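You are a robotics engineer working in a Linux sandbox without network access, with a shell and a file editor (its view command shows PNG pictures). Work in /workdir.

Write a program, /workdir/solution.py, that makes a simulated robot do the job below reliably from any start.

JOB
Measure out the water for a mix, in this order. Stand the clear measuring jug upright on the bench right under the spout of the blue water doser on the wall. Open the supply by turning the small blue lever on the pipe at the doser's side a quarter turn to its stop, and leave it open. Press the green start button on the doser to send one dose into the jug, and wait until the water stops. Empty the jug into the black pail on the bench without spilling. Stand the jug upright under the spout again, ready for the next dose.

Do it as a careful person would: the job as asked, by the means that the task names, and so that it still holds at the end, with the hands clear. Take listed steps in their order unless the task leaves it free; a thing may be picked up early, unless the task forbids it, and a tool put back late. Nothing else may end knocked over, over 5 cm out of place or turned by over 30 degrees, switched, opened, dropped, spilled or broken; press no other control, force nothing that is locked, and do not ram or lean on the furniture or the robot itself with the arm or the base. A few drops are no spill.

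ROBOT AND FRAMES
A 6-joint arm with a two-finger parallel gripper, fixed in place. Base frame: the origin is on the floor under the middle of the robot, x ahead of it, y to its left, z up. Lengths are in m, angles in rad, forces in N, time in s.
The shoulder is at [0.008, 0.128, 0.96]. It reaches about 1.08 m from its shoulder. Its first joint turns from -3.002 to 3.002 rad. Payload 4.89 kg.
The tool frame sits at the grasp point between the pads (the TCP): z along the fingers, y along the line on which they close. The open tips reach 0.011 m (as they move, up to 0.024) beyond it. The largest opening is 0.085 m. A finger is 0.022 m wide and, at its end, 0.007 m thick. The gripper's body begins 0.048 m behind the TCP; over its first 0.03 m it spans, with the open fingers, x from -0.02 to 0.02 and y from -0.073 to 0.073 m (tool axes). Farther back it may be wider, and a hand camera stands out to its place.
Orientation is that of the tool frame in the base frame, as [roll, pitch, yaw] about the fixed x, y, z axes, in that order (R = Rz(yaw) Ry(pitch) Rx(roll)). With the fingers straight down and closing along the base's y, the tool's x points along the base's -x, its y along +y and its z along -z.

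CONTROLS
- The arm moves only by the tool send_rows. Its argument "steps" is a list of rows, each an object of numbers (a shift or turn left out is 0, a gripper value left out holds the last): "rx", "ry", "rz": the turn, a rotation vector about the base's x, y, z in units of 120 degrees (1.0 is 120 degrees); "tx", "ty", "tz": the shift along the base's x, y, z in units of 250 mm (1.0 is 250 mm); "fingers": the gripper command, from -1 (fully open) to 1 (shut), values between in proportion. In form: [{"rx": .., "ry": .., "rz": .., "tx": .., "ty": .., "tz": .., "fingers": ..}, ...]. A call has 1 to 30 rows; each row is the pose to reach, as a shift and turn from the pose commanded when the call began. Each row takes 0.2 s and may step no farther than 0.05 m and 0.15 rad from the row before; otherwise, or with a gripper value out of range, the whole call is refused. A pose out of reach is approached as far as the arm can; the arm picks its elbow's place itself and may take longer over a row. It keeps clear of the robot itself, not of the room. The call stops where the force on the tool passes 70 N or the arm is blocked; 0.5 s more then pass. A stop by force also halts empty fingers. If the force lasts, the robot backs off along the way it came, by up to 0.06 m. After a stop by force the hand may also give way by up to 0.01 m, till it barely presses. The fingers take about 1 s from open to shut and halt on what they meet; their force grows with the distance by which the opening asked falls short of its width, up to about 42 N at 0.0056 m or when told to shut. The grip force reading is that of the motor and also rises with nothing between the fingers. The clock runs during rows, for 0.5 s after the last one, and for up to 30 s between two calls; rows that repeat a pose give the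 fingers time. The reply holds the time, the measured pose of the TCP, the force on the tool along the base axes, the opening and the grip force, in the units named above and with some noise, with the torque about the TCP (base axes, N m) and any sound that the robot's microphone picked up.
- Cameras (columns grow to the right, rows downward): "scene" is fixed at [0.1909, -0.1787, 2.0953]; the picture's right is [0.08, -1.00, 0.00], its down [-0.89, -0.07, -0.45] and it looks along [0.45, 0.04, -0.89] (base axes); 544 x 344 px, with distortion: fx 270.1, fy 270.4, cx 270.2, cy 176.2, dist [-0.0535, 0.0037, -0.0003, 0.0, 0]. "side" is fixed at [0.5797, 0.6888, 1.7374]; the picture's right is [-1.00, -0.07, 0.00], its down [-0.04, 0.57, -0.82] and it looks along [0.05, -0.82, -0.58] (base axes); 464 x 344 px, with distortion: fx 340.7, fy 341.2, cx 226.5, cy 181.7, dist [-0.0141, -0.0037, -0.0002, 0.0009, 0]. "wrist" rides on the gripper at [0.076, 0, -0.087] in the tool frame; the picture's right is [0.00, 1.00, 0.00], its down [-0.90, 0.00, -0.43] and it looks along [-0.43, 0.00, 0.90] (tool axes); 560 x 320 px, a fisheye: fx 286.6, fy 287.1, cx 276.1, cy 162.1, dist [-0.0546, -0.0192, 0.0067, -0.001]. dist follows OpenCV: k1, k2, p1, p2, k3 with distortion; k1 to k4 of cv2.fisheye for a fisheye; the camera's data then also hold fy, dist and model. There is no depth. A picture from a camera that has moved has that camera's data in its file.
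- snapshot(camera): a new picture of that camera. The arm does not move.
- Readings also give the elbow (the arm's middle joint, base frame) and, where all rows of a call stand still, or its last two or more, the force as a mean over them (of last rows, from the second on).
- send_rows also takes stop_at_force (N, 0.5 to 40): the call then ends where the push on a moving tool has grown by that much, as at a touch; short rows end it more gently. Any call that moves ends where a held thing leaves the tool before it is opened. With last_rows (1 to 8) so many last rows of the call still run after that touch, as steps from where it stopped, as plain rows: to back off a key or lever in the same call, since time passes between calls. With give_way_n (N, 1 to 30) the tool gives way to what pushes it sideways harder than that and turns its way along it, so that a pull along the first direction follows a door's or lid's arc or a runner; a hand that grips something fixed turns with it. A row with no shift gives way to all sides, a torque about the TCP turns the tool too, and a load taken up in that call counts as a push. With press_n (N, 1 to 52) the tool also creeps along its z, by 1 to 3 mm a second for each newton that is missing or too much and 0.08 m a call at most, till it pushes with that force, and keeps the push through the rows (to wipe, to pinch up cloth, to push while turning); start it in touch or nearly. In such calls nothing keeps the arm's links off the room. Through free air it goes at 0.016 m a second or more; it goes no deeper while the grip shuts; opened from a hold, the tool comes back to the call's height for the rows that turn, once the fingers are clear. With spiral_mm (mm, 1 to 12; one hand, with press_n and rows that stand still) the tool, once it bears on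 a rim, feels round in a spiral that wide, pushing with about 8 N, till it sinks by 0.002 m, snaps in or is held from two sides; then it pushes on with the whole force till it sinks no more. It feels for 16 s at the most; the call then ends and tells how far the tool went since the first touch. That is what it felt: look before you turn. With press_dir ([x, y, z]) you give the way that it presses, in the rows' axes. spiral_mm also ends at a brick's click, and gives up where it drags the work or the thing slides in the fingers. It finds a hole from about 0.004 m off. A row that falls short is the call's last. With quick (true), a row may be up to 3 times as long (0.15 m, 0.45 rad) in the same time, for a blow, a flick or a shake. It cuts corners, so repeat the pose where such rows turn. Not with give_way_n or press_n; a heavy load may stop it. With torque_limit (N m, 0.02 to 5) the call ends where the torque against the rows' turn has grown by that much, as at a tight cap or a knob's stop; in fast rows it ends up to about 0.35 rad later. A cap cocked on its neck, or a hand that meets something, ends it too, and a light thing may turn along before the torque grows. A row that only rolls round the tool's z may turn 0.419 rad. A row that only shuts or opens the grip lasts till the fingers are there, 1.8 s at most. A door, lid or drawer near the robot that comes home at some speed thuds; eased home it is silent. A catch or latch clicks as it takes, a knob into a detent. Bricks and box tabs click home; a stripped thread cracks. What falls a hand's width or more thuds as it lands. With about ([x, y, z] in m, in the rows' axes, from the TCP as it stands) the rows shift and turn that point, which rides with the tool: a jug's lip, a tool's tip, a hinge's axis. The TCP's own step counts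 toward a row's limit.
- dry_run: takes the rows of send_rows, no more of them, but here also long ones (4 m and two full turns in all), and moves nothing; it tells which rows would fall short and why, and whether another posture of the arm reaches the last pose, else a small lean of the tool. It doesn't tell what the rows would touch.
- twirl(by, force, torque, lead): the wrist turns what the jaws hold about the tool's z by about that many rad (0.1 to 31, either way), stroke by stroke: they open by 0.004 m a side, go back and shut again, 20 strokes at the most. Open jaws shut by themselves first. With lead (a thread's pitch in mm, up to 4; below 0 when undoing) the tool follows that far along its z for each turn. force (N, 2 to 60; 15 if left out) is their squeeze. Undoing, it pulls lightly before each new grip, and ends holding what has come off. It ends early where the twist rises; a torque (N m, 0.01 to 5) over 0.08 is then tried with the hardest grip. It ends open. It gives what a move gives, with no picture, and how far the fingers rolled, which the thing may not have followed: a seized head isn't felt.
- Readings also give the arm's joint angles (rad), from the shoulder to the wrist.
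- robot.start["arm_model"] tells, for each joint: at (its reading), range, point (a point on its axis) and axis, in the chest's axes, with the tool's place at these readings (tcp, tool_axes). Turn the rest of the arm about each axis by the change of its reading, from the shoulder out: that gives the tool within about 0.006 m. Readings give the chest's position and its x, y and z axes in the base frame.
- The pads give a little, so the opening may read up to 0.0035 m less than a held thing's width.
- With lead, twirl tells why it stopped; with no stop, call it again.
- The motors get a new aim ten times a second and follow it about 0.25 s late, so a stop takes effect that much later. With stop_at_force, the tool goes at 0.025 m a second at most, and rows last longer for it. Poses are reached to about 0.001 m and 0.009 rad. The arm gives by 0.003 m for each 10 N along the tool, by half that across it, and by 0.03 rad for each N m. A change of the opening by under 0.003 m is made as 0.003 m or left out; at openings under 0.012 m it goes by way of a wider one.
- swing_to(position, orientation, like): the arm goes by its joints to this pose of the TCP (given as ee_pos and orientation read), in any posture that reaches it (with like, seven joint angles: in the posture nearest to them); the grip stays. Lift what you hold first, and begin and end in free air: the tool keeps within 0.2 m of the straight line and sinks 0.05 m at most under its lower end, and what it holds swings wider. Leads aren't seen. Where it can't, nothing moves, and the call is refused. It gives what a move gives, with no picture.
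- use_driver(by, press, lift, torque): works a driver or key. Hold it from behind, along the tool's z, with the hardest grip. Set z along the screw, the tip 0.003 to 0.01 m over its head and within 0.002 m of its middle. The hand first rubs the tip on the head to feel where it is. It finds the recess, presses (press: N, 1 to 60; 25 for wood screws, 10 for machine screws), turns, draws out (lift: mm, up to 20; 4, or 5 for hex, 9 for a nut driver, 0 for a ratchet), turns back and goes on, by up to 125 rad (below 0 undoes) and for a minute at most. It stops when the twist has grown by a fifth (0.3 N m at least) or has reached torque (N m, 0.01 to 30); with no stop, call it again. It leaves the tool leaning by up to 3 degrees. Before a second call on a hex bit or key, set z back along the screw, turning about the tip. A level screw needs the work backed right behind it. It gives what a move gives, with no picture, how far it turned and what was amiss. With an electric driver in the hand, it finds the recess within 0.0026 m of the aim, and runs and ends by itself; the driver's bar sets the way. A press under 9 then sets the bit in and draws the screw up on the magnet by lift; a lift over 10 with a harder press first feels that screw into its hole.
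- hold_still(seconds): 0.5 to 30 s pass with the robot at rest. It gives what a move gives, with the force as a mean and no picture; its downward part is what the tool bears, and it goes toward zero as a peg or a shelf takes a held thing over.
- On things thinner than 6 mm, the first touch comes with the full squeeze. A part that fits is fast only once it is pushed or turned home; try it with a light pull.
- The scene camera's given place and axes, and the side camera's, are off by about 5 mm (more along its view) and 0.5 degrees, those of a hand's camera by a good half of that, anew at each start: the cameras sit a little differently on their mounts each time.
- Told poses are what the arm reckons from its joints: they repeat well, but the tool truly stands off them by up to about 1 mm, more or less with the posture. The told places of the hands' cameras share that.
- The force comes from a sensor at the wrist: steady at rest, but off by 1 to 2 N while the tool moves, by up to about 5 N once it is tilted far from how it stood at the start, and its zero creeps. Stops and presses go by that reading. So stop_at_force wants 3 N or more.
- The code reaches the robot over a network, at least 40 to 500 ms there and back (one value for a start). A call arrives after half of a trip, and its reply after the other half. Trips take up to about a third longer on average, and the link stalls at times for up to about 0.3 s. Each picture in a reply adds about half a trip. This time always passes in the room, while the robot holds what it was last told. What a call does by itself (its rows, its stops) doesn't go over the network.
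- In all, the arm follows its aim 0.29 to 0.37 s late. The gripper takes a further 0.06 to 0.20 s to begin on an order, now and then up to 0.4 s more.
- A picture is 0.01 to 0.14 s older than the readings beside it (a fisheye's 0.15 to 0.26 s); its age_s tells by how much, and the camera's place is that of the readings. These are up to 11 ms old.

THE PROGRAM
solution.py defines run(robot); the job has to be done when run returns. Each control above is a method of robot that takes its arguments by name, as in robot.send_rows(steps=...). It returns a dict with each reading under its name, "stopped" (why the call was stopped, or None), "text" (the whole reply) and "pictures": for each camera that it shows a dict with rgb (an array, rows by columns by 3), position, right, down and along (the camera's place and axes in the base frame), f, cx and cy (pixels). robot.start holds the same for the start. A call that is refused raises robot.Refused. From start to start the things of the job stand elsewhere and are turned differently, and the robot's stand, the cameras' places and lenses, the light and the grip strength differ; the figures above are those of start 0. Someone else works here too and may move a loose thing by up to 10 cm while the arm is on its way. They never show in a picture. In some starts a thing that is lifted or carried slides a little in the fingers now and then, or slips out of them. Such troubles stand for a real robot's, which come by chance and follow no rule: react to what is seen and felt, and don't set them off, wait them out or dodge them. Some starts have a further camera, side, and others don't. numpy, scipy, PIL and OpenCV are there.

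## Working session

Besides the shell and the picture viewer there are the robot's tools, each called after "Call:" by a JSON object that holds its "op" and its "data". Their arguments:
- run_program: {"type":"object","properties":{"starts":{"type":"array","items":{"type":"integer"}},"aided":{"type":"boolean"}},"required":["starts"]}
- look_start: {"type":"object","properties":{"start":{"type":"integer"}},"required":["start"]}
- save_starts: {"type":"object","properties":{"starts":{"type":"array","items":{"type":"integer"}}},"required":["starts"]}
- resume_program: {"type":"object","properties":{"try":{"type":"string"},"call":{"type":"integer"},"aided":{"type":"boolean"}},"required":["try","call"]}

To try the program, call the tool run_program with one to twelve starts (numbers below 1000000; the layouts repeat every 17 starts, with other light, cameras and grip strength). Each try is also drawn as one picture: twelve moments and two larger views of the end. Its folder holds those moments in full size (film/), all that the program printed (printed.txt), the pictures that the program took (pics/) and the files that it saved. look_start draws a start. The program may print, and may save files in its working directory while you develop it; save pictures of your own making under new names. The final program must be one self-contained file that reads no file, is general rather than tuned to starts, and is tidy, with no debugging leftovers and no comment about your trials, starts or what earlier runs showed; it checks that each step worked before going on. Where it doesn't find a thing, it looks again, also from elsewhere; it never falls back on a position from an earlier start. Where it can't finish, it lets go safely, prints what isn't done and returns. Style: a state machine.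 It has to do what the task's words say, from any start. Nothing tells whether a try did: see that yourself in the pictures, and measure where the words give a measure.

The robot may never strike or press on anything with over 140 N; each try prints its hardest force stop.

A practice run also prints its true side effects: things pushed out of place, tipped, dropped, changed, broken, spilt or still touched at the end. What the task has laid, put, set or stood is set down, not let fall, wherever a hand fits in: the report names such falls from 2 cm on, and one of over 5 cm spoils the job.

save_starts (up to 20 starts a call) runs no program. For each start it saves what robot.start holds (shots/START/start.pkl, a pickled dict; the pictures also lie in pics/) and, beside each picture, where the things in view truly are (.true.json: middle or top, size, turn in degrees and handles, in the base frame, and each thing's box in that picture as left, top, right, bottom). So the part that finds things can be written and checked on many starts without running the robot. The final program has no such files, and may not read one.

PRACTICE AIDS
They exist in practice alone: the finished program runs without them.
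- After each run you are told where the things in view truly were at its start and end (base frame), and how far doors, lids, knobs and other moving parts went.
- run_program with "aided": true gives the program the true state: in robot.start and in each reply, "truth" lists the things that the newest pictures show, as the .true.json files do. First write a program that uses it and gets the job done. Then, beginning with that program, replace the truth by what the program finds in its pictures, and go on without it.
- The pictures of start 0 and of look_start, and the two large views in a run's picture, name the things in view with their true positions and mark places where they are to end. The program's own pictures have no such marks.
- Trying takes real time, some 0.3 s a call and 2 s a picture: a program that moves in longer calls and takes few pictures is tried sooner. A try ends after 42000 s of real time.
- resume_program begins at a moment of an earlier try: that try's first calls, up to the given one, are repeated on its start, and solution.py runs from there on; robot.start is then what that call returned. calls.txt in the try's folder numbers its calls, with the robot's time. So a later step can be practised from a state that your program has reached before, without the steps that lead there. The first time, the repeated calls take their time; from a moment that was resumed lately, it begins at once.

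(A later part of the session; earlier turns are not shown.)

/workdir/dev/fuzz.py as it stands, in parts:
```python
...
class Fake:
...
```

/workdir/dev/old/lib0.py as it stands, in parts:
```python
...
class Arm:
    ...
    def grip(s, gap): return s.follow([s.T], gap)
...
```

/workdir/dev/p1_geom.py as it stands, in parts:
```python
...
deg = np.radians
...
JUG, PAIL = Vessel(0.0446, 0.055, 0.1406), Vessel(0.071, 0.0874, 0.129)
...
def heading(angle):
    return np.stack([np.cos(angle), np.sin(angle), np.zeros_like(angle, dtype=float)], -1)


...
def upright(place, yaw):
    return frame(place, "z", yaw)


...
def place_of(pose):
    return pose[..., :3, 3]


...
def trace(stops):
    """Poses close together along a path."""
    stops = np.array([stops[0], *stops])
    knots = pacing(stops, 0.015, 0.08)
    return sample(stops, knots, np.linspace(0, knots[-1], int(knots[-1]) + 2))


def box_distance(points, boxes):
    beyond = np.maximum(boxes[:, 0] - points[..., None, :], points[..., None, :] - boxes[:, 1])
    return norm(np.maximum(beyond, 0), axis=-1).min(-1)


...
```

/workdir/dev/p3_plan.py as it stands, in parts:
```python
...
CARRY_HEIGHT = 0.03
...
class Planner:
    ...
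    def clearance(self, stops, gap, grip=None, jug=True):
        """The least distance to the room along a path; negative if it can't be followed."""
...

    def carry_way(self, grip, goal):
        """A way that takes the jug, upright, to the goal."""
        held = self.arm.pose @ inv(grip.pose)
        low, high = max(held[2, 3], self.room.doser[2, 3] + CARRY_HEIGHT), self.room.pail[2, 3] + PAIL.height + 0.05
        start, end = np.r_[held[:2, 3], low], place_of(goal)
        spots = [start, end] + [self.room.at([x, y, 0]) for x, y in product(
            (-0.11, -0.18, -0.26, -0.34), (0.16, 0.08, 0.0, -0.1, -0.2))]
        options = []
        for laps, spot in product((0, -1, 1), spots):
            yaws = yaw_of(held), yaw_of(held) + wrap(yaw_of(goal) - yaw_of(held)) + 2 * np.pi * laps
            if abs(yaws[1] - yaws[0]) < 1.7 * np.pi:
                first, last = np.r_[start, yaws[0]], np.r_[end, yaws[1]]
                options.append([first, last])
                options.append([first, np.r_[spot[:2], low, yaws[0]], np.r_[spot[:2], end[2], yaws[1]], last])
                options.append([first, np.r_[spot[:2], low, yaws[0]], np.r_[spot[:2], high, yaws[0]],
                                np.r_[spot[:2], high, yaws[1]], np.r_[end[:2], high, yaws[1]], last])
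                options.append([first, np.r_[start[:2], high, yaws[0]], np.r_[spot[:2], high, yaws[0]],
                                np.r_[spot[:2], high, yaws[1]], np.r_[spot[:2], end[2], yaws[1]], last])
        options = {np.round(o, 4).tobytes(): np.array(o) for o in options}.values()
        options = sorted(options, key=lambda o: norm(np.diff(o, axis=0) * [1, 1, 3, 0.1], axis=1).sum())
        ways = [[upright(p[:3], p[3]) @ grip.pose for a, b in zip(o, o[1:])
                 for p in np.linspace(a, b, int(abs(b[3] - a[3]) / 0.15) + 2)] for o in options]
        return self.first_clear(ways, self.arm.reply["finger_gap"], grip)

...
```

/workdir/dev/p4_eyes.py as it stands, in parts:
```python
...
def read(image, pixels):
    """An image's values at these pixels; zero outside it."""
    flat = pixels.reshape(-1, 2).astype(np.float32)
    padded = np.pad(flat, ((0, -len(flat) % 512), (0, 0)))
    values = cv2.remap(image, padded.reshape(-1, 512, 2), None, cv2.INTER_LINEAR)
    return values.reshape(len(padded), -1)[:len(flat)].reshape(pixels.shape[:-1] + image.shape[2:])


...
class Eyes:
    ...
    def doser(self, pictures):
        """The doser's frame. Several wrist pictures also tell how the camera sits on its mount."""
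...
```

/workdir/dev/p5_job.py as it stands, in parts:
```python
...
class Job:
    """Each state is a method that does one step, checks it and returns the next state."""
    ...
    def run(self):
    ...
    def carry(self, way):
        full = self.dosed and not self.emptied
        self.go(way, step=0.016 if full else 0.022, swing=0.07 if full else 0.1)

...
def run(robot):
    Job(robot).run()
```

View /workdir/dev/chk117.png

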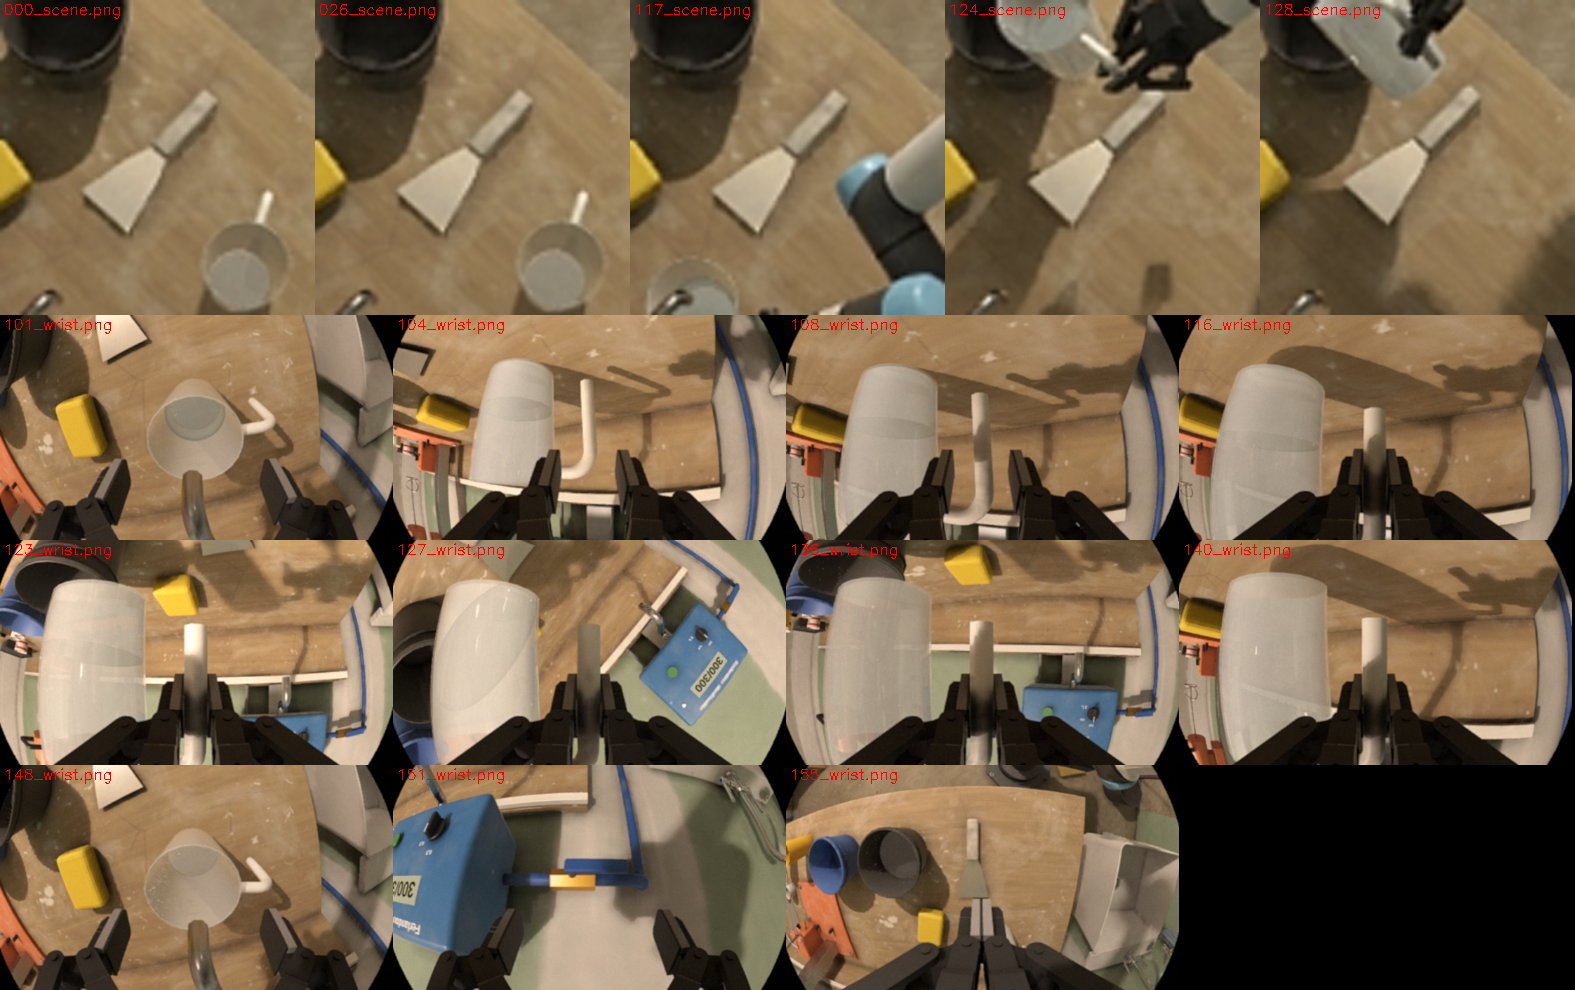

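```bash
cd /workdir; cat runs/015_start117/pics/116_wrist.json; echo; sed -n 1,200p dev/fuzz.py; cat dev/logger.py; cat dev/inhand.py
```

```text
{"position": [0.6569, -0.0439, 0.9622], "right": [0.5049, 0.8632, -0.0], "down": [0.2212, -0.1294, 0.9666], "along": [0.8344, -0.488, -0.2562], "f": 286.6, "cx": 276.1, "cy": 162.1, "fy": 287.1, "dist": [-0.0546, -0.0192, 0.0067, -0.001], "model": "fisheye", "age_s": 0.2}
import sys,io,time,contextlib,pickle
exec(''.join(open(f'/workdir/dev/{n}.py').read() for n in ('p1_geom','p2_arm','p3_plan','p5_job')))
STARTS=[pickle.load(open(f'/workdir/shots/{i}/start.pkl','rb')) for i in range(17)]
class Fake:
    class Refused(Exception): pass
    def __init__(s,seed,wide):
        g=s.g=np.random.default_rng(seed); s.start=STARTS[seed%17]; s.r=dict(s.start); s.n=0; s.held=None; s.lever=0; s.water=0; s.doses=0; s.poured=0; s.events=[]; s.low=9
        s.doser=upright([g.uniform(.69-wide,.79+wide),g.uniform(-.2-wide,-.15+wide),.86],0)
        s.jug=s.doser@upright([g.uniform(-.38,-.05),g.uniform(.04,.21),0],g.uniform(-np.pi,np.pi))
        s.pail=s.doser@upright([g.uniform(-.38,-.2),g.uniform(-.35,-.17),0],0)
        s.move_at=g.integers(8,110) if g.random()<.5 else -1; s.what=g.choice(['jug','jug','pail']); s.swivel_at=g.integers(60,100) if g.random()<.5 else -1
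        s.text=f"doser {np.round(place_of(s.doser)[:2],2)} jug {np.round(place_of(inv(s.doser)@s.jug)[:2],2)} {np.degrees(yaw_of(s.jug)):.0f} pail {np.round(place_of(inv(s.doser)@s.pail)[:2],2)}"
    def tool(s): return frame(s.r['ee_pos'],'xyz',s.r['orientation'])
    def disturb(s):
        g=s.g
        if 0<=s.move_at<=s.n and (s.what=='pail' and s.jug[2,2]>.9 or s.held is None and apart(s.tool(),s.jug@BAR)>.08):
            for _ in range(50):
                P=shifted(getattr(s,s.what),heading(g.uniform(0,7))*g.uniform(.04,.1))@frame(angles=g.normal(0,.25)); x,y,_z=place_of(inv(s.doser)@P)
                o=s.pail if s.what=='jug' else s.jug
                if -.39<x<.08 and -.37<y<.21 and norm(place_of(P)[:2]-place_of(o)[:2])>.2 and (s.what=='pail' or y>-.08): setattr(s,s.what,P); s.events.append(f"{s.what}@{s.n}->{x:.2f},{y:.2f},{np.degrees(yaw_of(P)):.0f}"); break
            s.move_at=-1
        if 0<=s.swivel_at<=s.n and s.held is not None and s.water and s.jug[2,2]>.9 and s.jug[2,3]>.88:
            a=g.uniform(0,.45); c=[frame(order='y',angles=k*a)@s.held for k in (1,-1)]; s.held=min(c,key=lambda h:apply(s.tool()@h,[0,0,.04])[0,2]); s.swivel_at=-1; s.events.append(f"swivel{np.degrees(a):.0f}@{s.n}"); s.jug=s.tool()@s.held
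    def send_rows(s,steps,**kw):
        assert 1<=len(steps)<=30; s.n+=1
        a=np.vstack([np.zeros(6),[[r[k] for k in ('rx','ry','rz','tx','ty','tz')] for r in steps]]); R=Rotation.from_rotvec(a[:,:3]*deg(120))
        assert norm(np.diff(a[:,3:],axis=0),axis=1).max()*.25<=.05 and (R[1:]*R[:-1].inv()).magnitude().max()<=.15
        shift=a[-1,3:]*.25; stopped=None; f=kw.get('stop_at_force',0)
        if f and s.held is not None: shift[2]+=.012; stopped='touch'
        if f==14: shift*=.2; stopped='touch'; s.lever=np.pi/2
        if f in (12,24,36,40): shift*=.4; stopped='touch'; s.doses+=1; s.water+=apart(s.jug,s.doser)<.04
        s.r=dict(s.r,stopped=stopped,ee_pos=list(s.r['ee_pos']+shift),orientation=list((R[-1]*Rotation.from_euler('xyz',s.r['orientation'])).as_euler('xyz')),time=round(s.r['time']+.2*len(steps)+.8,1))
        gap=(1-steps[-1]['fingers'])/2*.085
        if gap>.02:
            if s.held is not None:
                assert s.jug[2,2]>.9 and abs(s.jug[2,3]-.86)<.015,('release',s.jug)
                s.jug=upright([*place_of(s.jug)[:2],.86],yaw_of(s.jug))
            s.held=None
        elif s.held is None and apart(s.jug@BAR,s.tool())<.025: s.held=inv(s.tool())@s.jug
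        if s.held is not None:
            s.jug=s.tool()@s.held; gap=.014
            if s.jug[2,2]<.1 and s.water: s.water=0; s.poured=norm((apply(s.jug,[-JUG.rim,0,JUG.height])[0]-place_of(s.pail))[:2])<.05
        s.r['finger_gap']=gap; s.disturb()
        return s.r
    def hold_still(s,seconds): s.n+=1; s.r=dict(s.r,time=s.r['time']+seconds); return dict(s.r,**{'mean force':[0,0,-(1.3+2.9*s.water)*(s.held is not None)]})
def likeness(a,b): return float(a==b)
class Eyes:
    def __init__(s,robot,arm,room): s.f,s.arm,s.room=robot,arm,room
    def look(s,c='wrist'): s.arm.rest(.5); s.f.n+=1; return 1
    def note(s,*a): pass
    def doser(s,p): return s.f.doser if p else None
    def jug_body(s,p,near=None): return upright(place_of(s.f.jug),0 if near is None else yaw_of(near)) if near is None or apart(near,s.f.jug)<.125 else None
    def jug_handle(s,p,b): return s.f.jug
    def jug_ahead(s,p): return s.f.jug if apart(s.f.jug,s.room.jug)<.01 else None
    def jug_in_hand(s,p,h): return s.f.jug
    def pail(s,p): return s.f.pail
    def pail_past_jug(s,p,j): return s.f.pail
    def align_scene(s): pass
    def lever_angle(s,p): return s.f.lever
    def display(s,p): return s.f.doses
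if __name__=='__main__':
    a,b,wide=int(sys.argv[1]),int(sys.argv[2]),float(sys.argv[3]); bad=0
    for i in range(a,b):
        f=Fake(i,wide); t=time.time(); o=io.StringIO()
        try:
            with contextlib.redirect_stdout(o): j=Job(f); j.run()
        except Exception as e:
            import traceback; print(i,'CRASH',traceback.format_exc()[-500:]); bad+=1; continue
        L=o.getvalue().splitlines(); tr=[l.strip() for l in L if l.startswith('       ')]; ok='Done:' in L[-1] and f.poured and f.doses==1
        bad+=not ok
        if not ok or tr or b-a==1: print(i,'OK ' if ok else 'BAD',f.text,f.events,sorted(set(tr)),len(tr),'water' if not f.poured else '',round(time.time()-t),flush=True)
        if b-a==1: print(o.getvalue())
    print('bad',bad,'of',b-a)


import pickle as _pickle, traceback as _tb, sys as _sys
class _Logger:
    def __init__(self, robot):
        self._r = robot; self.start = robot.start; self.Refused = robot.Refused; self.log = []; self.tag = ""; self.last = robot.start; self.calls = []
    def __getattr__(self, name):
        f = getattr(self._r, name)
        def call(**kw):
            r = f(**kw)
            st, fr = [], _sys._getframe(1)
            while fr and fr.f_code.co_name != "run": st.append(fr.f_code.co_name); fr = fr.f_back
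            tag = "/".join(s for s in st[::-1] if s not in ("look", "look_at", "send", "glide", "go", "<listcomp>"))
            if name == "snapshot":
                self.log.append(dict(tag=tag, cam=kw["camera"], pic=r["pictures"][kw["camera"]], truth=r.get("truth"), reply={k: v for k, v in self.last.items() if k != "pictures"}, call=len(self.calls) + 1))
            elif name != "dry_run":
                self.last = r
            self.calls.append((name, dict({k: v for k, v in r.items() if k != "pictures"}, tag=tag)))
            return r
        return call
_run = run
def run(robot):
    np.set_printoptions(precision=4, suppress=True, linewidth=170)
    lg = _Logger(robot); out = _sys.stdout; _sys.stdout = open("out.txt", "w")
    try:
        _run(lg)
    except Exception:
        print(_tb.format_exc())
    finally:
        _sys.stdout.close(); _sys.stdout = out
        _pickle.dump(lg.log, open("log.pkl", "wb")); _pickle.dump((robot.start, lg.calls), open("calls.pkl", "wb"))
        print(open("out.txt").read().splitlines()[-1][:70 if "Done:" not in open("out.txt").read() else 4])
Eyes.note = lambda self, *what: print("      ", *(np.round(w, 2) if isinstance(w, (float, np.floating)) else w for w in what))
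import sys,pickle,numpy as np
from scipy.spatial.transform import Rotation
np.set_printoptions(precision=3,suppress=True,linewidth=170)
verbose='-v' in sys.argv
for d in [a for a in sys.argv[1:] if a!='-v']:
    start,calls=pickle.load(open(f'{d}/calls.pkl','rb')); print(d); last=start; ref=None; pj=pp=None; held=False
    for i,(n,r) in enumerate(calls):
        if n not in('snapshot','dry_run'):
            last=r
            if r.get('stopped') and 'stop_at' not in r['stopped'] and verbose: print('   ',i+1,r['tag'],r['stopped'])
        if n in ('snapshot','dry_run'): continue
        T=r.get('truth') or []
        J=[t for t in T if t['name']=='measuring jug']; P=[t for t in T if t['name']=='mixing pail' and t['centre'][1]>-.6]
        if P:
            p=np.array(max(P,key=lambda t:t['centre'][1])['centre'])
            if pp is not None and np.abs(p-pp).max()>.003: print(f"  {i+1} t{last['time']} {r['tag']} PAIL {pp}->{p} tcp {np.array(last['ee_pos'])}")
            pp=p
        if not J: continue
        J=J[0]; R=Rotation.from_euler('xyz',last['orientation']).as_matrix(); c0=np.array(J['centre'])
        if not 0.005<last['finger_gap']<0.03:
            if pj is not None and not held and np.abs(c0-pj).max()>.003: print(f"  {i+1} t{last['time']} {r['tag']} JUG {pj}->{c0} yaw {J['yaw']} tilt {J['tilt']} tcp {np.array(last['ee_pos'])}")
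            pj=c0; held=False; ref=None; continue
        held=True
        h=(np.array(J['handles'][0])-last['ee_pos'])@R; c=(c0-last['ee_pos'])@R
        if ref is None: ref=(h,c)
        if verbose or max(np.abs(h-ref[0]).max(),np.abs(c-ref[1]).max())>.004:
            print(f"  {i+1} t{last['time']} {r['tag']} tilt {J['tilt']} dh {h-ref[0]} dc {c-ref[1]} gap {last['finger_gap']} g {last['grip_force']} Fz {last['wrist_force'][2]}")
            if not verbose: ref=(h,c)
```

```bash
cd /workdir; python3 - <<'E'
import cv2, numpy as np, glob, os
rows=[]
for s in (115,118,31415,27183,58008):
    ws=sorted(glob.glob(f'runs/015_start{s}/pics/*_wrist.png'))[6:]
    print(s,[os.path.basename(w)[:3] for w in ws])
    if s==58008: ws=ws[1:]
    T=[]
    for w in ws[:8]:
        t=cv2.resize(cv2.imread(w),(245,140),interpolation=cv2.INTER_AREA); cv2.putText(t,f'{s} '+os.path.basename(w)[:3],(3,14),0,0.5,(0,0,255),1); T.append(t)
    rows.append(np.hstack(T))
cv2.imwrite('dev/chk_regrip.png',np.vstack(rows))
E
```

```text
115 ['024', '028', '033', '037', '054', '058', '062', '077', '080', '084', '102', '105', '114', '117', '121', '124', '128', '136', '143', '147', '156', '160', '168', '171', '174']
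118 ['024', '028', '032', '036', '051', '055', '059', '074', '078', '081', '100', '103', '112', '115', '119', '122', '126', '134', '141', '145', '154', '158', '166', '169', '172']
31415 ['024', '028', '032', '036', '051', '055', '059', '074', '078', '081', '100', '103', '112', '115', '119', '122', '126', '134', '141', '145', '154', '158', '166', '169', '172']
27183 ['025', '030', '034', '041', '044', '048', '052', '068', '072', '076', '094', '098', '106', '110', '113', '117', '120', '128', '135', '139', '148', '152', '160', '163', '166']
58008 ['025', '029', '033', '037', '041', '047', '051', '055', '059', '063', '067', '075', '079', '088', '091', '095', '113', '117', '125', '129', '132', '136', '139', '147', '154', '158', '167', '171', '179', '182', '185']
```

View /workdir/dev/chk_regrip.png

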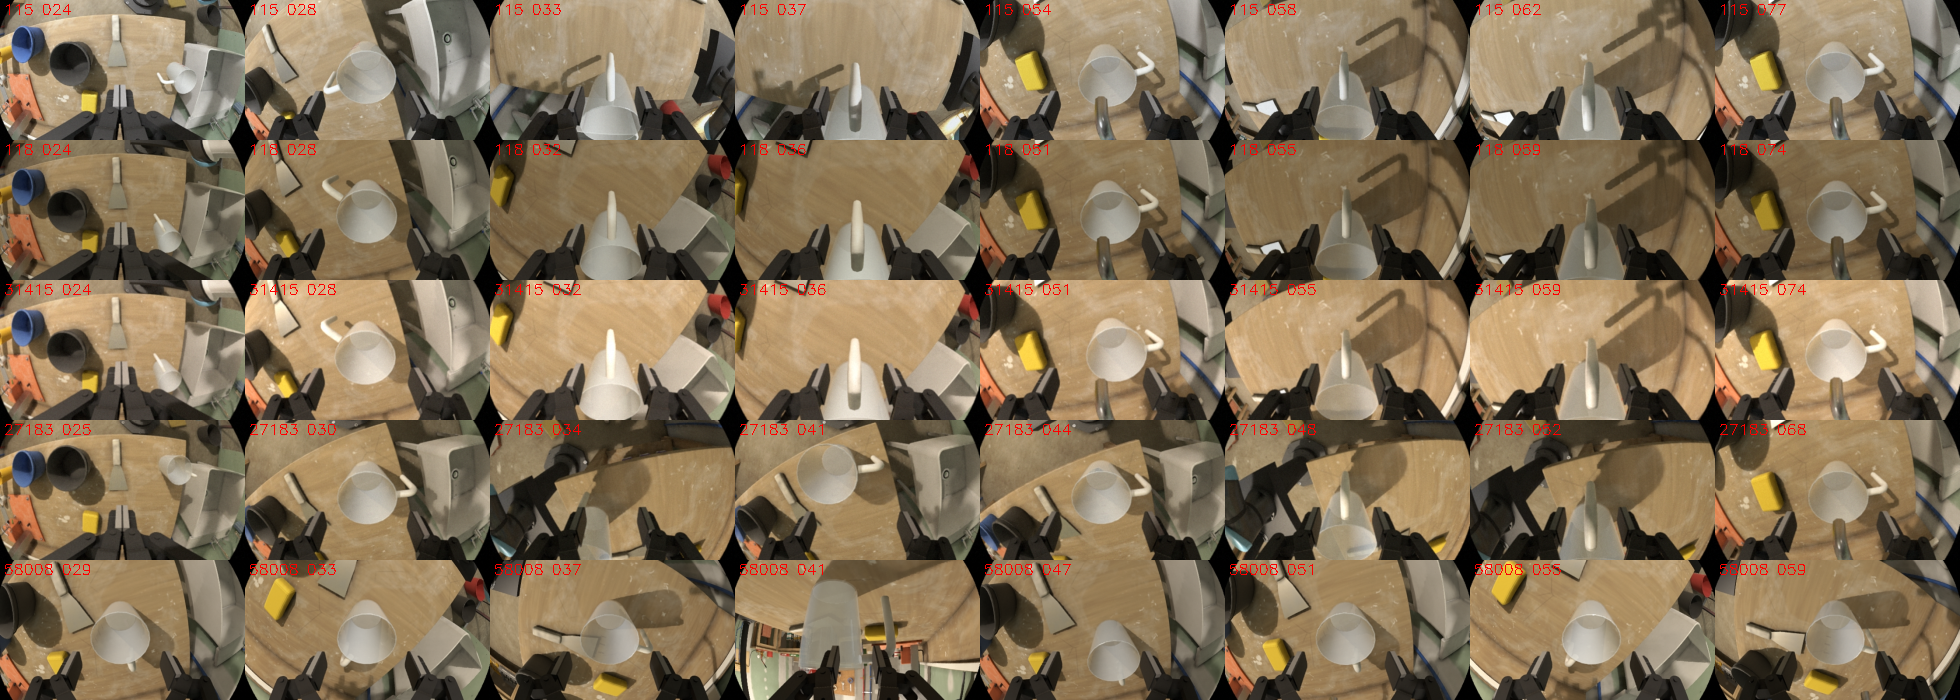

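```bash
cd /workdir/dev; cat > lowcarry.py <<'E'
import sys,io,contextlib
sys.argv=sys.argv[:1]+['0','0','0']
exec(open('/workdir/dev/fuzz.py').read().split("if __name__")[0])
# jug middle x,y,yaw ; doser ; pail ; spatula
L=[(.464,.026,76,.79,-.15,.455,-.419,.466,-.23),(.37,-.052,-72,.74,-.2,.417,-.443,.451,-.227),(.706,-.095,165,.79,-.2,.558,-.463,.532,-.28),
(.454,-.019,-178,.74,-.2,.508,-.376,.451,-.21),(.578,-.154,-1,.69,-.2,.362,-.464,.43,-.28),(.423,-.133,55,.74,-.2,.526,-.514,.451,-.32),
(.398,.015,95,.69,-.15,.422,-.323,.401,-.156),(.502,-.026,167,.74,-.2,.466,-.379,.451,-.199),(.575,-.036,63,.79,-.2,.549,-.416,.501,-.217),
(.532,-.114,107,.79,-.2,.426,-.469,.457,-.28),(.689,.018,-5,.79,-.15,.572,-.364,.501,-.149),(.669,-.028,65,.74,-.15,.481,-.41,.495,-.23),
(.441,.023,131,.69,-.15,.443,-.35,9,9),(.585,-.02,-85,.79,-.2,.519,-.459,.448,-.28),(.407,-.039,-38,.74,-.2,.367,-.545,.451,-.335),
(.522,-.084,-155,.74,-.2,.461,-.487,.493,-.28),(.556,-.072,-147,.69,-.2,.452,-.48,.361,-.28)]
for i,l in enumerate(L):
    f=Fake(i,0); f.move_at=f.swivel_at=-1
    f.doser=upright([l[3],l[4],.86],0); f.jug=upright(np.array([l[0],l[1],.86])-.0255*heading(deg(l[2])),deg(l[2])); f.pail=upright([l[5],l[6],.86],0)
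    j=Job(f); out=[]; carry=j.carry
    def rec(way):
        P=place_of(trace([j.arm.pose,*way])@inv(j.grip.pose)); low=P[:,2]<.86+.07
        seg=norm(np.diff(P[:,:2],axis=0),axis=1)
        d=box_distance(P[low]*[1,1,0],np.array([[[l[7]-.1,l[8]-.015,-1],[l[7]+.005,l[8]+.015,1]]])).min()-JUG.foot
        out.append(f"low {seg[low[1:]].sum():.2f} of {seg.sum():.2f} grip-gap {d:+.3f} clr {j.planner.clearance(way,.014,j.grip):.3f}"); carry(way)
    j.carry=rec; o=io.StringIO()
    with contextlib.redirect_stdout(o): j.run()
    print(i,' | '.join(out),o.getvalue().splitlines()[-1][:4],flush=True)
E
python3 lowcarry.py; grep -n "options = " p3_plan.py; nproc
```

```text
0 low 0.36 of 0.36 grip-gap +0.147 clr 0.022 | low 0.21 of 0.38 grip-gap +0.094 clr 0.024 | low 0.21 of 0.38 grip-gap +0.094 clr 0.024 | low 0.00 of 0.00 grip-gap +0.281 clr 0.048 Done
1 low 0.42 of 0.42 grip-gap +0.084 clr 0.022 | low 0.21 of 0.35 grip-gap +0.074 clr 0.024 | low 0.21 of 0.35 grip-gap +0.074 clr 0.024 | low 0.00 of 0.00 grip-gap +0.240 clr 0.048 Done
2 low 0.11 of 0.11 grip-gap +0.206 clr 0.022 | low 0.21 of 0.30 grip-gap +0.029 clr 0.024 | low 0.21 of 0.30 grip-gap +0.029 clr 0.024 | low 0.00 of 0.00 grip-gap +0.217 clr 0.048 Done
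3 low 0.32 of 0.32 grip-gap +0.114 clr 0.022 | low 0.11 of 0.27 grip-gap +0.129 clr 0.024 | low 0.11 of 0.27 grip-gap +0.129 clr 0.024 | low 0.00 of 0.00 grip-gap +0.239 clr 0.048 Done
4 low 0.15 of 0.15 grip-gap +0.117 clr 0.024 | low 0.00 of 0.00 grip-gap +0.219 clr 0.048 | low 0.21 of 0.36 grip-gap +0.031 clr 0.024 | low 0.21 of 0.36 grip-gap +0.031 clr 0.024 | low 0.00 of 0.00 grip-gap +0.219 clr 0.048 Done
5 low 0.33 of 0.33 grip-gap +0.098 clr 0.022 | low 0.28 of 0.50 grip-gap -0.020 clr 0.024 | low 0.28 of 0.50 grip-gap -0.020 clr 0.024 | low 0.00 of 0.00 grip-gap +0.258 clr 0.048 Done
6 low 0.32 of 0.32 grip-gap +0.070 clr 0.022 | low 0.11 of 0.30 grip-gap +0.129 clr 0.024 | low 0.11 of 0.30 grip-gap +0.129 clr 0.024 | low 0.00 of 0.00 grip-gap +0.239 clr 0.048 Done
7 low 0.27 of 0.27 grip-gap +0.119 clr 0.022 | low 0.11 of 0.30 grip-gap +0.129 clr 0.024 | low 0.11 of 0.30 grip-gap +0.129 clr 0.024 | low 0.00 of 0.00 grip-gap +0.239 clr 0.048 Done
8 low 0.27 of 0.27 grip-gap +0.107 clr 0.022 | low 0.11 of 0.30 grip-gap +0.129 clr 0.024 | low 0.11 of 0.30 grip-gap +0.129 clr 0.024 | low 0.00 of 0.00 grip-gap +0.239 clr 0.048 Done
9 low 0.26 of 0.26 grip-gap +0.104 clr 0.022 | low 0.28 of 0.40 grip-gap +0.024 clr 0.024 | low 0.28 of 0.40 grip-gap +0.024 clr 0.024 | low 0.00 of 0.00 grip-gap +0.290 clr 0.048 Done
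10 low 0.21 of 0.21 grip-gap +0.174 clr 0.022 | low 0.11 of 0.29 grip-gap +0.129 clr 0.024 | low 0.11 of 0.29 grip-gap +0.129 clr 0.024 | low 0.00 of 0.00 grip-gap +0.239 clr 0.048 Done
11 low 0.13 of 0.13 grip-gap +0.182 clr 0.022 | low 0.21 of 0.31 grip-gap +0.016 clr 0.024 | low 0.21 of 0.31 grip-gap +0.016 clr 0.024 | low 0.00 of 0.00 grip-gap +0.204 clr 0.048 Done
12 low 0.28 of 0.28 grip-gap +12.238 clr 0.022 | low 0.11 of 0.30 grip-gap +12.238 clr 0.024 | low 0.11 of 0.30 grip-gap +12.238 clr 0.024 | low 0.00 of 0.00 grip-gap +12.238 clr 0.048 Done
13 low 0.29 of 0.29 grip-gap +0.239 clr 0.022 | low 0.21 of 0.33 grip-gap +0.112 clr 0.024 | low 0.21 of 0.33 grip-gap +0.112 clr 0.024 | low 0.00 of 0.00 grip-gap +0.299 clr 0.048 Done
14 low 0.39 of 0.39 grip-gap +0.190 clr 0.022 | low 0.21 of 0.44 grip-gap +0.061 clr 0.024 | low 0.21 of 0.44 grip-gap +0.061 clr 0.024 | low 0.00 of 0.00 grip-gap +0.264 clr 0.048 Done
15 low 0.23 of 0.23 grip-gap +0.142 clr 0.022 | low 0.21 of 0.34 grip-gap +0.018 clr 0.024 | low 0.21 of 0.34 grip-gap +0.018 clr 0.024 | low 0.00 of 0.00 grip-gap +0.206 clr 0.048 Done
16 low 0.18 of 0.18 grip-gap +0.250 clr 0.022 | low 0.15 of 0.30 grip-gap +0.169 clr 0.024 | low 0.15 of 0.30 grip-gap +0.169 clr 0.024 | low 0.00 of 0.00 grip-gap +0.286 clr 0.048 Done
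68:        options = []
79:        options = {np.round(o, 4).tobytes(): np.array(o) for o in options}.values()
80:        options = sorted(options, key=lambda o: norm(np.diff(o, axis=0) * [1, 1, 3, 0.1], axis=1).sum())
2
```

```bash
cd /workdir/dev; python3 - <<'E'
s=open('p3_plan.py').read()
a="""        options = {np.round(o, 4).tobytes(): np.array(o) for o in options}.values()
        options = sorted(options, key=lambda o: norm(np.diff(o, axis=0) * [1, 1, 3, 0.1], axis=1).sum())
"""
b="""        options = sorted({np.round(o, 4).tobytes(): np.array(o) for o in options}.values(), key=self.effort)
"""
assert a in s; s=s.replace(a,b)
a="""    def carry_way(self, grip, goal):
"""
b="""    def effort(self, corners):
        \"\"\"The cost of a way for the jug. What skims over the things on the bench counts double.\"\"\"
        legs = np.diff(corners, axis=0)
        skimming = np.minimum(corners[:-1, 2], corners[1:, 2]) < self.room.doser[2, 3] + 2 * CARRY_HEIGHT
        return norm(legs * [1, 1, 3, 0.1], axis=1).sum() + norm(legs[skimming, :2], axis=1).sum()

    def carry_way(self, grip, goal):
"""
assert s.count(a)==1; s=s.replace(a,b)
open('p3_plan.py','w').write(s)
E
python3 lowcarry.py
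```

```text
0 low 0.36 of 0.36 grip-gap +0.147 clr 0.022 | low 0.11 of 0.40 grip-gap +0.174 clr 0.024 | low 0.11 of 0.40 grip-gap +0.174 clr 0.024 | low 0.00 of 0.00 grip-gap +0.281 clr 0.048 Done
1 low 0.42 of 0.42 grip-gap +0.084 clr 0.022 | low 0.11 of 0.36 grip-gap +0.130 clr 0.024 | low 0.11 of 0.36 grip-gap +0.130 clr 0.024 | low 0.00 of 0.00 grip-gap +0.240 clr 0.048 Done
2 low 0.11 of 0.11 grip-gap +0.206 clr 0.022 | low 0.11 of 0.33 grip-gap +0.112 clr 0.024 | low 0.11 of 0.33 grip-gap +0.112 clr 0.024 | low 0.00 of 0.00 grip-gap +0.217 clr 0.048 Done
3 low 0.32 of 0.32 grip-gap +0.114 clr 0.022 | low 0.11 of 0.27 grip-gap +0.129 clr 0.024 | low 0.11 of 0.27 grip-gap +0.129 clr 0.024 | low 0.00 of 0.00 grip-gap +0.239 clr 0.048 Done
4 low 0.15 of 0.15 grip-gap +0.117 clr 0.024 | low 0.00 of 0.00 grip-gap +0.219 clr 0.048 | low 0.11 of 0.37 grip-gap +0.114 clr 0.024 | low 0.11 of 0.37 grip-gap +0.114 clr 0.024 | low 0.00 of 0.00 grip-gap +0.219 clr 0.048 Done
5 low 0.33 of 0.33 grip-gap +0.098 clr 0.022 | low 0.28 of 0.50 grip-gap -0.020 clr 0.024 | low 0.28 of 0.50 grip-gap -0.020 clr 0.024 | low 0.00 of 0.00 grip-gap +0.258 clr 0.048 Done
6 low 0.32 of 0.32 grip-gap +0.070 clr 0.022 | low 0.11 of 0.30 grip-gap +0.129 clr 0.024 | low 0.11 of 0.30 grip-gap +0.129 clr 0.024 | low 0.00 of 0.00 grip-gap +0.239 clr 0.048 Done
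7 low 0.27 of 0.27 grip-gap +0.119 clr 0.022 | low 0.11 of 0.30 grip-gap +0.129 clr 0.024 | low 0.11 of 0.30 grip-gap +0.129 clr 0.024 | low 0.00 of 0.00 grip-gap +0.239 clr 0.048 Done
8 low 0.27 of 0.27 grip-gap +0.107 clr 0.022 | low 0.11 of 0.30 grip-gap +0.129 clr 0.024 | low 0.11 of 0.30 grip-gap +0.129 clr 0.024 | low 0.00 of 0.00 grip-gap +0.239 clr 0.048 Done
9 low 0.26 of 0.26 grip-gap +0.104 clr 0.022 | low 0.11 of 0.41 grip-gap +0.183 clr 0.024 | low 0.11 of 0.41 grip-gap +0.183 clr 0.024 | low 0.00 of 0.00 grip-gap +0.290 clr 0.048 Done
10 low 0.21 of 0.21 grip-gap +0.174 clr 0.022 | low 0.11 of 0.29 grip-gap +0.129 clr 0.024 | low 0.11 of 0.29 grip-gap +0.129 clr 0.024 | low 0.00 of 0.00 grip-gap +0.239 clr 0.048 Done
11 low 0.13 of 0.13 grip-gap +0.182 clr 0.022 | low 0.11 of 0.33 grip-gap +0.101 clr 0.024 | low 0.11 of 0.33 grip-gap +0.101 clr 0.024 | low 0.00 of 0.00 grip-gap +0.204 clr 0.048 Done
12 low 0.28 of 0.28 grip-gap +12.238 clr 0.022 | low 0.11 of 0.30 grip-gap +12.238 clr 0.024 | low 0.11 of 0.30 grip-gap +12.238 clr 0.024 | low 0.00 of 0.00 grip-gap +12.238 clr 0.048 Done
13 low 0.29 of 0.29 grip-gap +0.239 clr 0.022 | low 0.11 of 0.35 grip-gap +0.191 clr 0.024 | low 0.11 of 0.35 grip-gap +0.191 clr 0.024 | low 0.00 of 0.00 grip-gap +0.299 clr 0.048 Done
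14 low 0.39 of 0.39 grip-gap +0.190 clr 0.022 | low 0.11 of 0.46 grip-gap +0.167 clr 0.024 | low 0.11 of 0.46 grip-gap +0.167 clr 0.024 | low 0.00 of 0.00 grip-gap +0.264 clr 0.048 Done
15 low 0.23 of 0.23 grip-gap +0.142 clr 0.022 | low 0.11 of 0.37 grip-gap +0.102 clr 0.024 | low 0.11 of 0.37 grip-gap +0.102 clr 0.024 | low 0.00 of 0.00 grip-gap +0.206 clr 0.048 Done
16 low 0.18 of 0.18 grip-gap +0.250 clr 0.022 | low 0.11 of 0.33 grip-gap +0.179 clr 0.024 | low 0.11 of 0.33 grip-gap +0.179 clr 0.024 | low 0.00 of 0.00 grip-gap +0.286 clr 0.048 Done
```

```bash
cd /workdir/dev; python3 - <<'E'
s=open('p3_plan.py').read()
a="""                options.append([first, np.r_[spot[:2], low, yaws[0]], np.r_[spot[:2], end[2], yaws[1]], last])
"""
b="""                options += [[first, np.r_[spot[:2], low, yaws[i]], np.r_[spot[:2], end[2], yaws[j]], last]
                            for i, j in ((0, 1), (0, 0), (1, 1))]
"""
assert a in s; s=s.replace(a,b)
open('p3_plan.py','w').write(s)
E
python3 lowcarry.py; sed -n 58,95p p3_plan.py
```

```text
0 low 0.36 of 0.36 grip-gap +0.147 clr 0.022 | low 0.11 of 0.40 grip-gap +0.174 clr 0.024 | low 0.11 of 0.40 grip-gap +0.174 clr 0.024 | low 0.00 of 0.00 grip-gap +0.281 clr 0.048 Done
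1 low 0.42 of 0.42 grip-gap +0.084 clr 0.022 | low 0.11 of 0.36 grip-gap +0.130 clr 0.024 | low 0.11 of 0.36 grip-gap +0.130 clr 0.024 | low 0.00 of 0.00 grip-gap +0.240 clr 0.048 Done
2 low 0.11 of 0.11 grip-gap +0.206 clr 0.022 | low 0.11 of 0.33 grip-gap +0.112 clr 0.024 | low 0.11 of 0.33 grip-gap +0.112 clr 0.024 | low 0.00 of 0.00 grip-gap +0.217 clr 0.048 Done
3 low 0.32 of 0.32 grip-gap +0.114 clr 0.022 | low 0.11 of 0.27 grip-gap +0.129 clr 0.024 | low 0.11 of 0.27 grip-gap +0.129 clr 0.024 | low 0.00 of 0.00 grip-gap +0.239 clr 0.048 Done
4 low 0.15 of 0.15 grip-gap +0.117 clr 0.024 | low 0.00 of 0.00 grip-gap +0.219 clr 0.048 | low 0.11 of 0.37 grip-gap +0.114 clr 0.024 | low 0.11 of 0.37 grip-gap +0.114 clr 0.024 | low 0.00 of 0.00 grip-gap +0.219 clr 0.048 Done
5 low 0.33 of 0.33 grip-gap +0.098 clr 0.022 | low 0.21 of 0.39 grip-gap +0.060 clr 0.024 | low 0.21 of 0.39 grip-gap +0.060 clr 0.024 | low 0.00 of 0.00 grip-gap +0.258 clr 0.048 Done
6 low 0.32 of 0.32 grip-gap +0.070 clr 0.022 | low 0.11 of 0.30 grip-gap +0.129 clr 0.024 | low 0.11 of 0.30 grip-gap +0.129 clr 0.024 | low 0.00 of 0.00 grip-gap +0.239 clr 0.048 Done
7 low 0.27 of 0.27 grip-gap +0.119 clr 0.022 | low 0.11 of 0.30 grip-gap +0.129 clr 0.024 | low 0.11 of 0.30 grip-gap +0.129 clr 0.024 | low 0.00 of 0.00 grip-gap +0.239 clr 0.048 Done
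8 low 0.27 of 0.27 grip-gap +0.107 clr 0.022 | low 0.11 of 0.30 grip-gap +0.129 clr 0.024 | low 0.11 of 0.30 grip-gap +0.129 clr 0.024 | low 0.00 of 0.00 grip-gap +0.239 clr 0.048 Done
9 low 0.26 of 0.26 grip-gap +0.104 clr 0.022 | low 0.11 of 0.41 grip-gap +0.183 clr 0.024 | low 0.11 of 0.41 grip-gap +0.183 clr 0.024 | low 0.00 of 0.00 grip-gap +0.290 clr 0.048 Done
10 low 0.21 of 0.21 grip-gap +0.174 clr 0.022 | low 0.11 of 0.29 grip-gap +0.129 clr 0.024 | low 0.11 of 0.29 grip-gap +0.129 clr 0.024 | low 0.00 of 0.00 grip-gap +0.239 clr 0.048 Done
11 low 0.13 of 0.13 grip-gap +0.182 clr 0.022 | low 0.11 of 0.33 grip-gap +0.101 clr 0.024 | low 0.11 of 0.33 grip-gap +0.101 clr 0.024 | low 0.00 of 0.00 grip-gap +0.204 clr 0.048 Done
12 low 0.28 of 0.28 grip-gap +12.238 clr 0.022 | low 0.11 of 0.30 grip-gap +12.238 clr 0.024 | low 0.11 of 0.30 grip-gap +12.238 clr 0.024 | low 0.00 of 0.00 grip-gap +12.238 clr 0.048 Done
13 low 0.29 of 0.29 grip-gap +0.239 clr 0.022 | low 0.11 of 0.35 grip-gap +0.191 clr 0.024 | low 0.11 of 0.35 grip-gap +0.191 clr 0.024 | low 0.00 of 0.00 grip-gap +0.299 clr 0.048 Done
14 low 0.39 of 0.39 grip-gap +0.190 clr 0.022 | low 0.11 of 0.46 grip-gap +0.167 clr 0.024 | low 0.11 of 0.46 grip-gap +0.167 clr 0.024 | low 0.00 of 0.00 grip-gap +0.264 clr 0.048 Done
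15 low 0.23 of 0.23 grip-gap +0.142 clr 0.022 | low 0.11 of 0.37 grip-gap +0.102 clr 0.024 | low 0.11 of 0.37 grip-gap +0.102 clr 0.024 | low 0.00 of 0.00 grip-gap +0.206 clr 0.048 Done
16 low 0.18 of 0.18 grip-gap +0.250 clr 0.022 | low 0.11 of 0.33 grip-gap +0.179 clr 0.024 | low 0.11 of 0.33 grip-gap +0.179 clr 0.024 | low 0.00 of 0.00 grip-gap +0.286 clr 0.048 Done
                         for dip in (85, 60)]
        return self.first_clear(ways, gap)

    def effort(self, corners):
        """The cost of a way for the jug. What skims over the things on the bench counts double."""
        legs = np.diff(corners, axis=0)
        skimming = np.minimum(corners[:-1, 2], corners[1:, 2]) < self.room.doser[2, 3] + 2 * CARRY_HEIGHT
        return norm(legs * [1, 1, 3, 0.1], axis=1).sum() + norm(legs[skimming, :2], axis=1).sum()

    def carry_way(self, grip, goal):
        """A way that takes the jug, upright, to the goal."""
        held = self.arm.pose @ inv(grip.pose)
        low, high = max(held[2, 3], self.room.doser[2, 3] + CARRY_HEIGHT), self.room.pail[2, 3] + PAIL.height + 0.05
        start, end = np.r_[held[:2, 3], low], place_of(goal)
        spots = [start, end] + [self.room.at([x, y, 0]) for x, y in product(
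            (-0.11, -0.18, -0.26, -0.34), (0.16, 0.08, 0.0, -0.1, -0.2))]
        options = []
        for laps, spot in product((0, -1, 1), spots):
            yaws = yaw_of(held), yaw_of(held) + wrap(yaw_of(goal) - yaw_of(held)) + 2 * np.pi * laps
            if abs(yaws[1] - yaws[0]) < 1.7 * np.pi:
                first, last = np.r_[start, yaws[0]], np.r_[end, yaws[1]]
                options.append([first, last])
                options += [[first, np.r_[spot[:2], low, yaws[i]], np.r_[spot[:2], end[2], yaws[j]], last]
                            for i, j in ((0, 1), (0, 0), (1, 1))]
                options.append([first, np.r_[spot[:2], low, yaws[0]], np.r_[spot[:2], high, yaws[0]],
                                np.r_[spot[:2], high, yaws[1]], np.r_[end[:2], high, yaws[1]], last])
                options.append([first, np.r_[start[:2], high, yaws[0]], np.r_[spot[:2], high, yaws[0]],
                                np.r_[spot[:2], high, yaws[1]], np.r_[spot[:2], end[2], yaws[1]], last])
        options = sorted({np.round(o, 4).tobytes(): np.array(o) for o in options}.values(), key=self.effort)
        ways = [[upright(p[:3], p[3]) @ grip.pose for a, b in zip(o, o[1:])
                 for p in np.linspace(a, b, int(abs(b[3] - a[3]) / 0.15) + 2)] for o in options]
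        return self.first_clear(ways, self.arm.reply["finger_gap"], grip)

    def pour_path(self, grip, azimuth, first=0, last=FULL_TILT):
        """Tool poses that tip the jug toward the azimuth, the lip sinking over the pail."""
        poses = []
        for tilt in np.linspace(first, last, abs(last - first) // 5 + 1):
            over = np.interp(tilt, [0, 15, 30, 60, 90], [0.19, 0.175, 0.142, 0.068, 0.03])
```

```bash
cd /workdir/dev; export OMP_NUM_THREADS=1 OPENBLAS_NUM_THREADS=1; (timeout 560 python3 fuzz.py 0 60 0.03 > fz_a.txt 2>&1 &) ; timeout 560 python3 fuzz.py 60 120 0.03 > fz_b.txt 2>&1; sleep 10; cat fz_a.txt fz_b.txt | cut -c1-260
```

```text
2 BAD doser [ 0.7 -0.2] jug [-0.11  0.06] 36 pail [-0.25 -0.32] ['jug@64->-0.03,-0.03,75'] ['the jug is too light to hold a dose'] 11 water 1
bad 1 of 60
bad 0 of 60
```

```bash
cd /workdir; cat > dev/sheet.py <<'E'
import cv2, numpy as np, glob, os, sys
out,dirs=sys.argv[1],sys.argv[2:]
cells=[]
for d in dirs:
    ws=sorted(glob.glob(d+'/pics/*_wrist.png')); sc=sorted(glob.glob(d+'/pics/*_scene.png'))
    n=int(os.path.basename(sc[-1])[:3]); tip=[w for w in ws if int(os.path.basename(w)[:3])<n][-1]
    T=[cv2.imread(tip)[:,20:520],cv2.imread(ws[-3])[40:280,150:430],cv2.imread(ws[-1])[20:260,40:380]]
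    T=[cv2.resize(t,(int(t.shape[1]*150/t.shape[0]),150),interpolation=cv2.INTER_AREA) for t in T]
    c=np.pad(np.hstack(T),((0,4),(0,8),(0,0))); cv2.putText(c,d.split('start')[1],(3,16),0,0.6,(0,0,255),2); cells.append(c)
while len(cells)%3: cells.append(cells[0]*0)
cv2.imwrite(out,np.vstack([np.hstack(cells[i:i+3]) for i in range(0,len(cells),3)]))
E
python3 dev/sheet.py dev/sheet_v1.png runs/014_start* runs/015_start*
```

```text
(no output)
```

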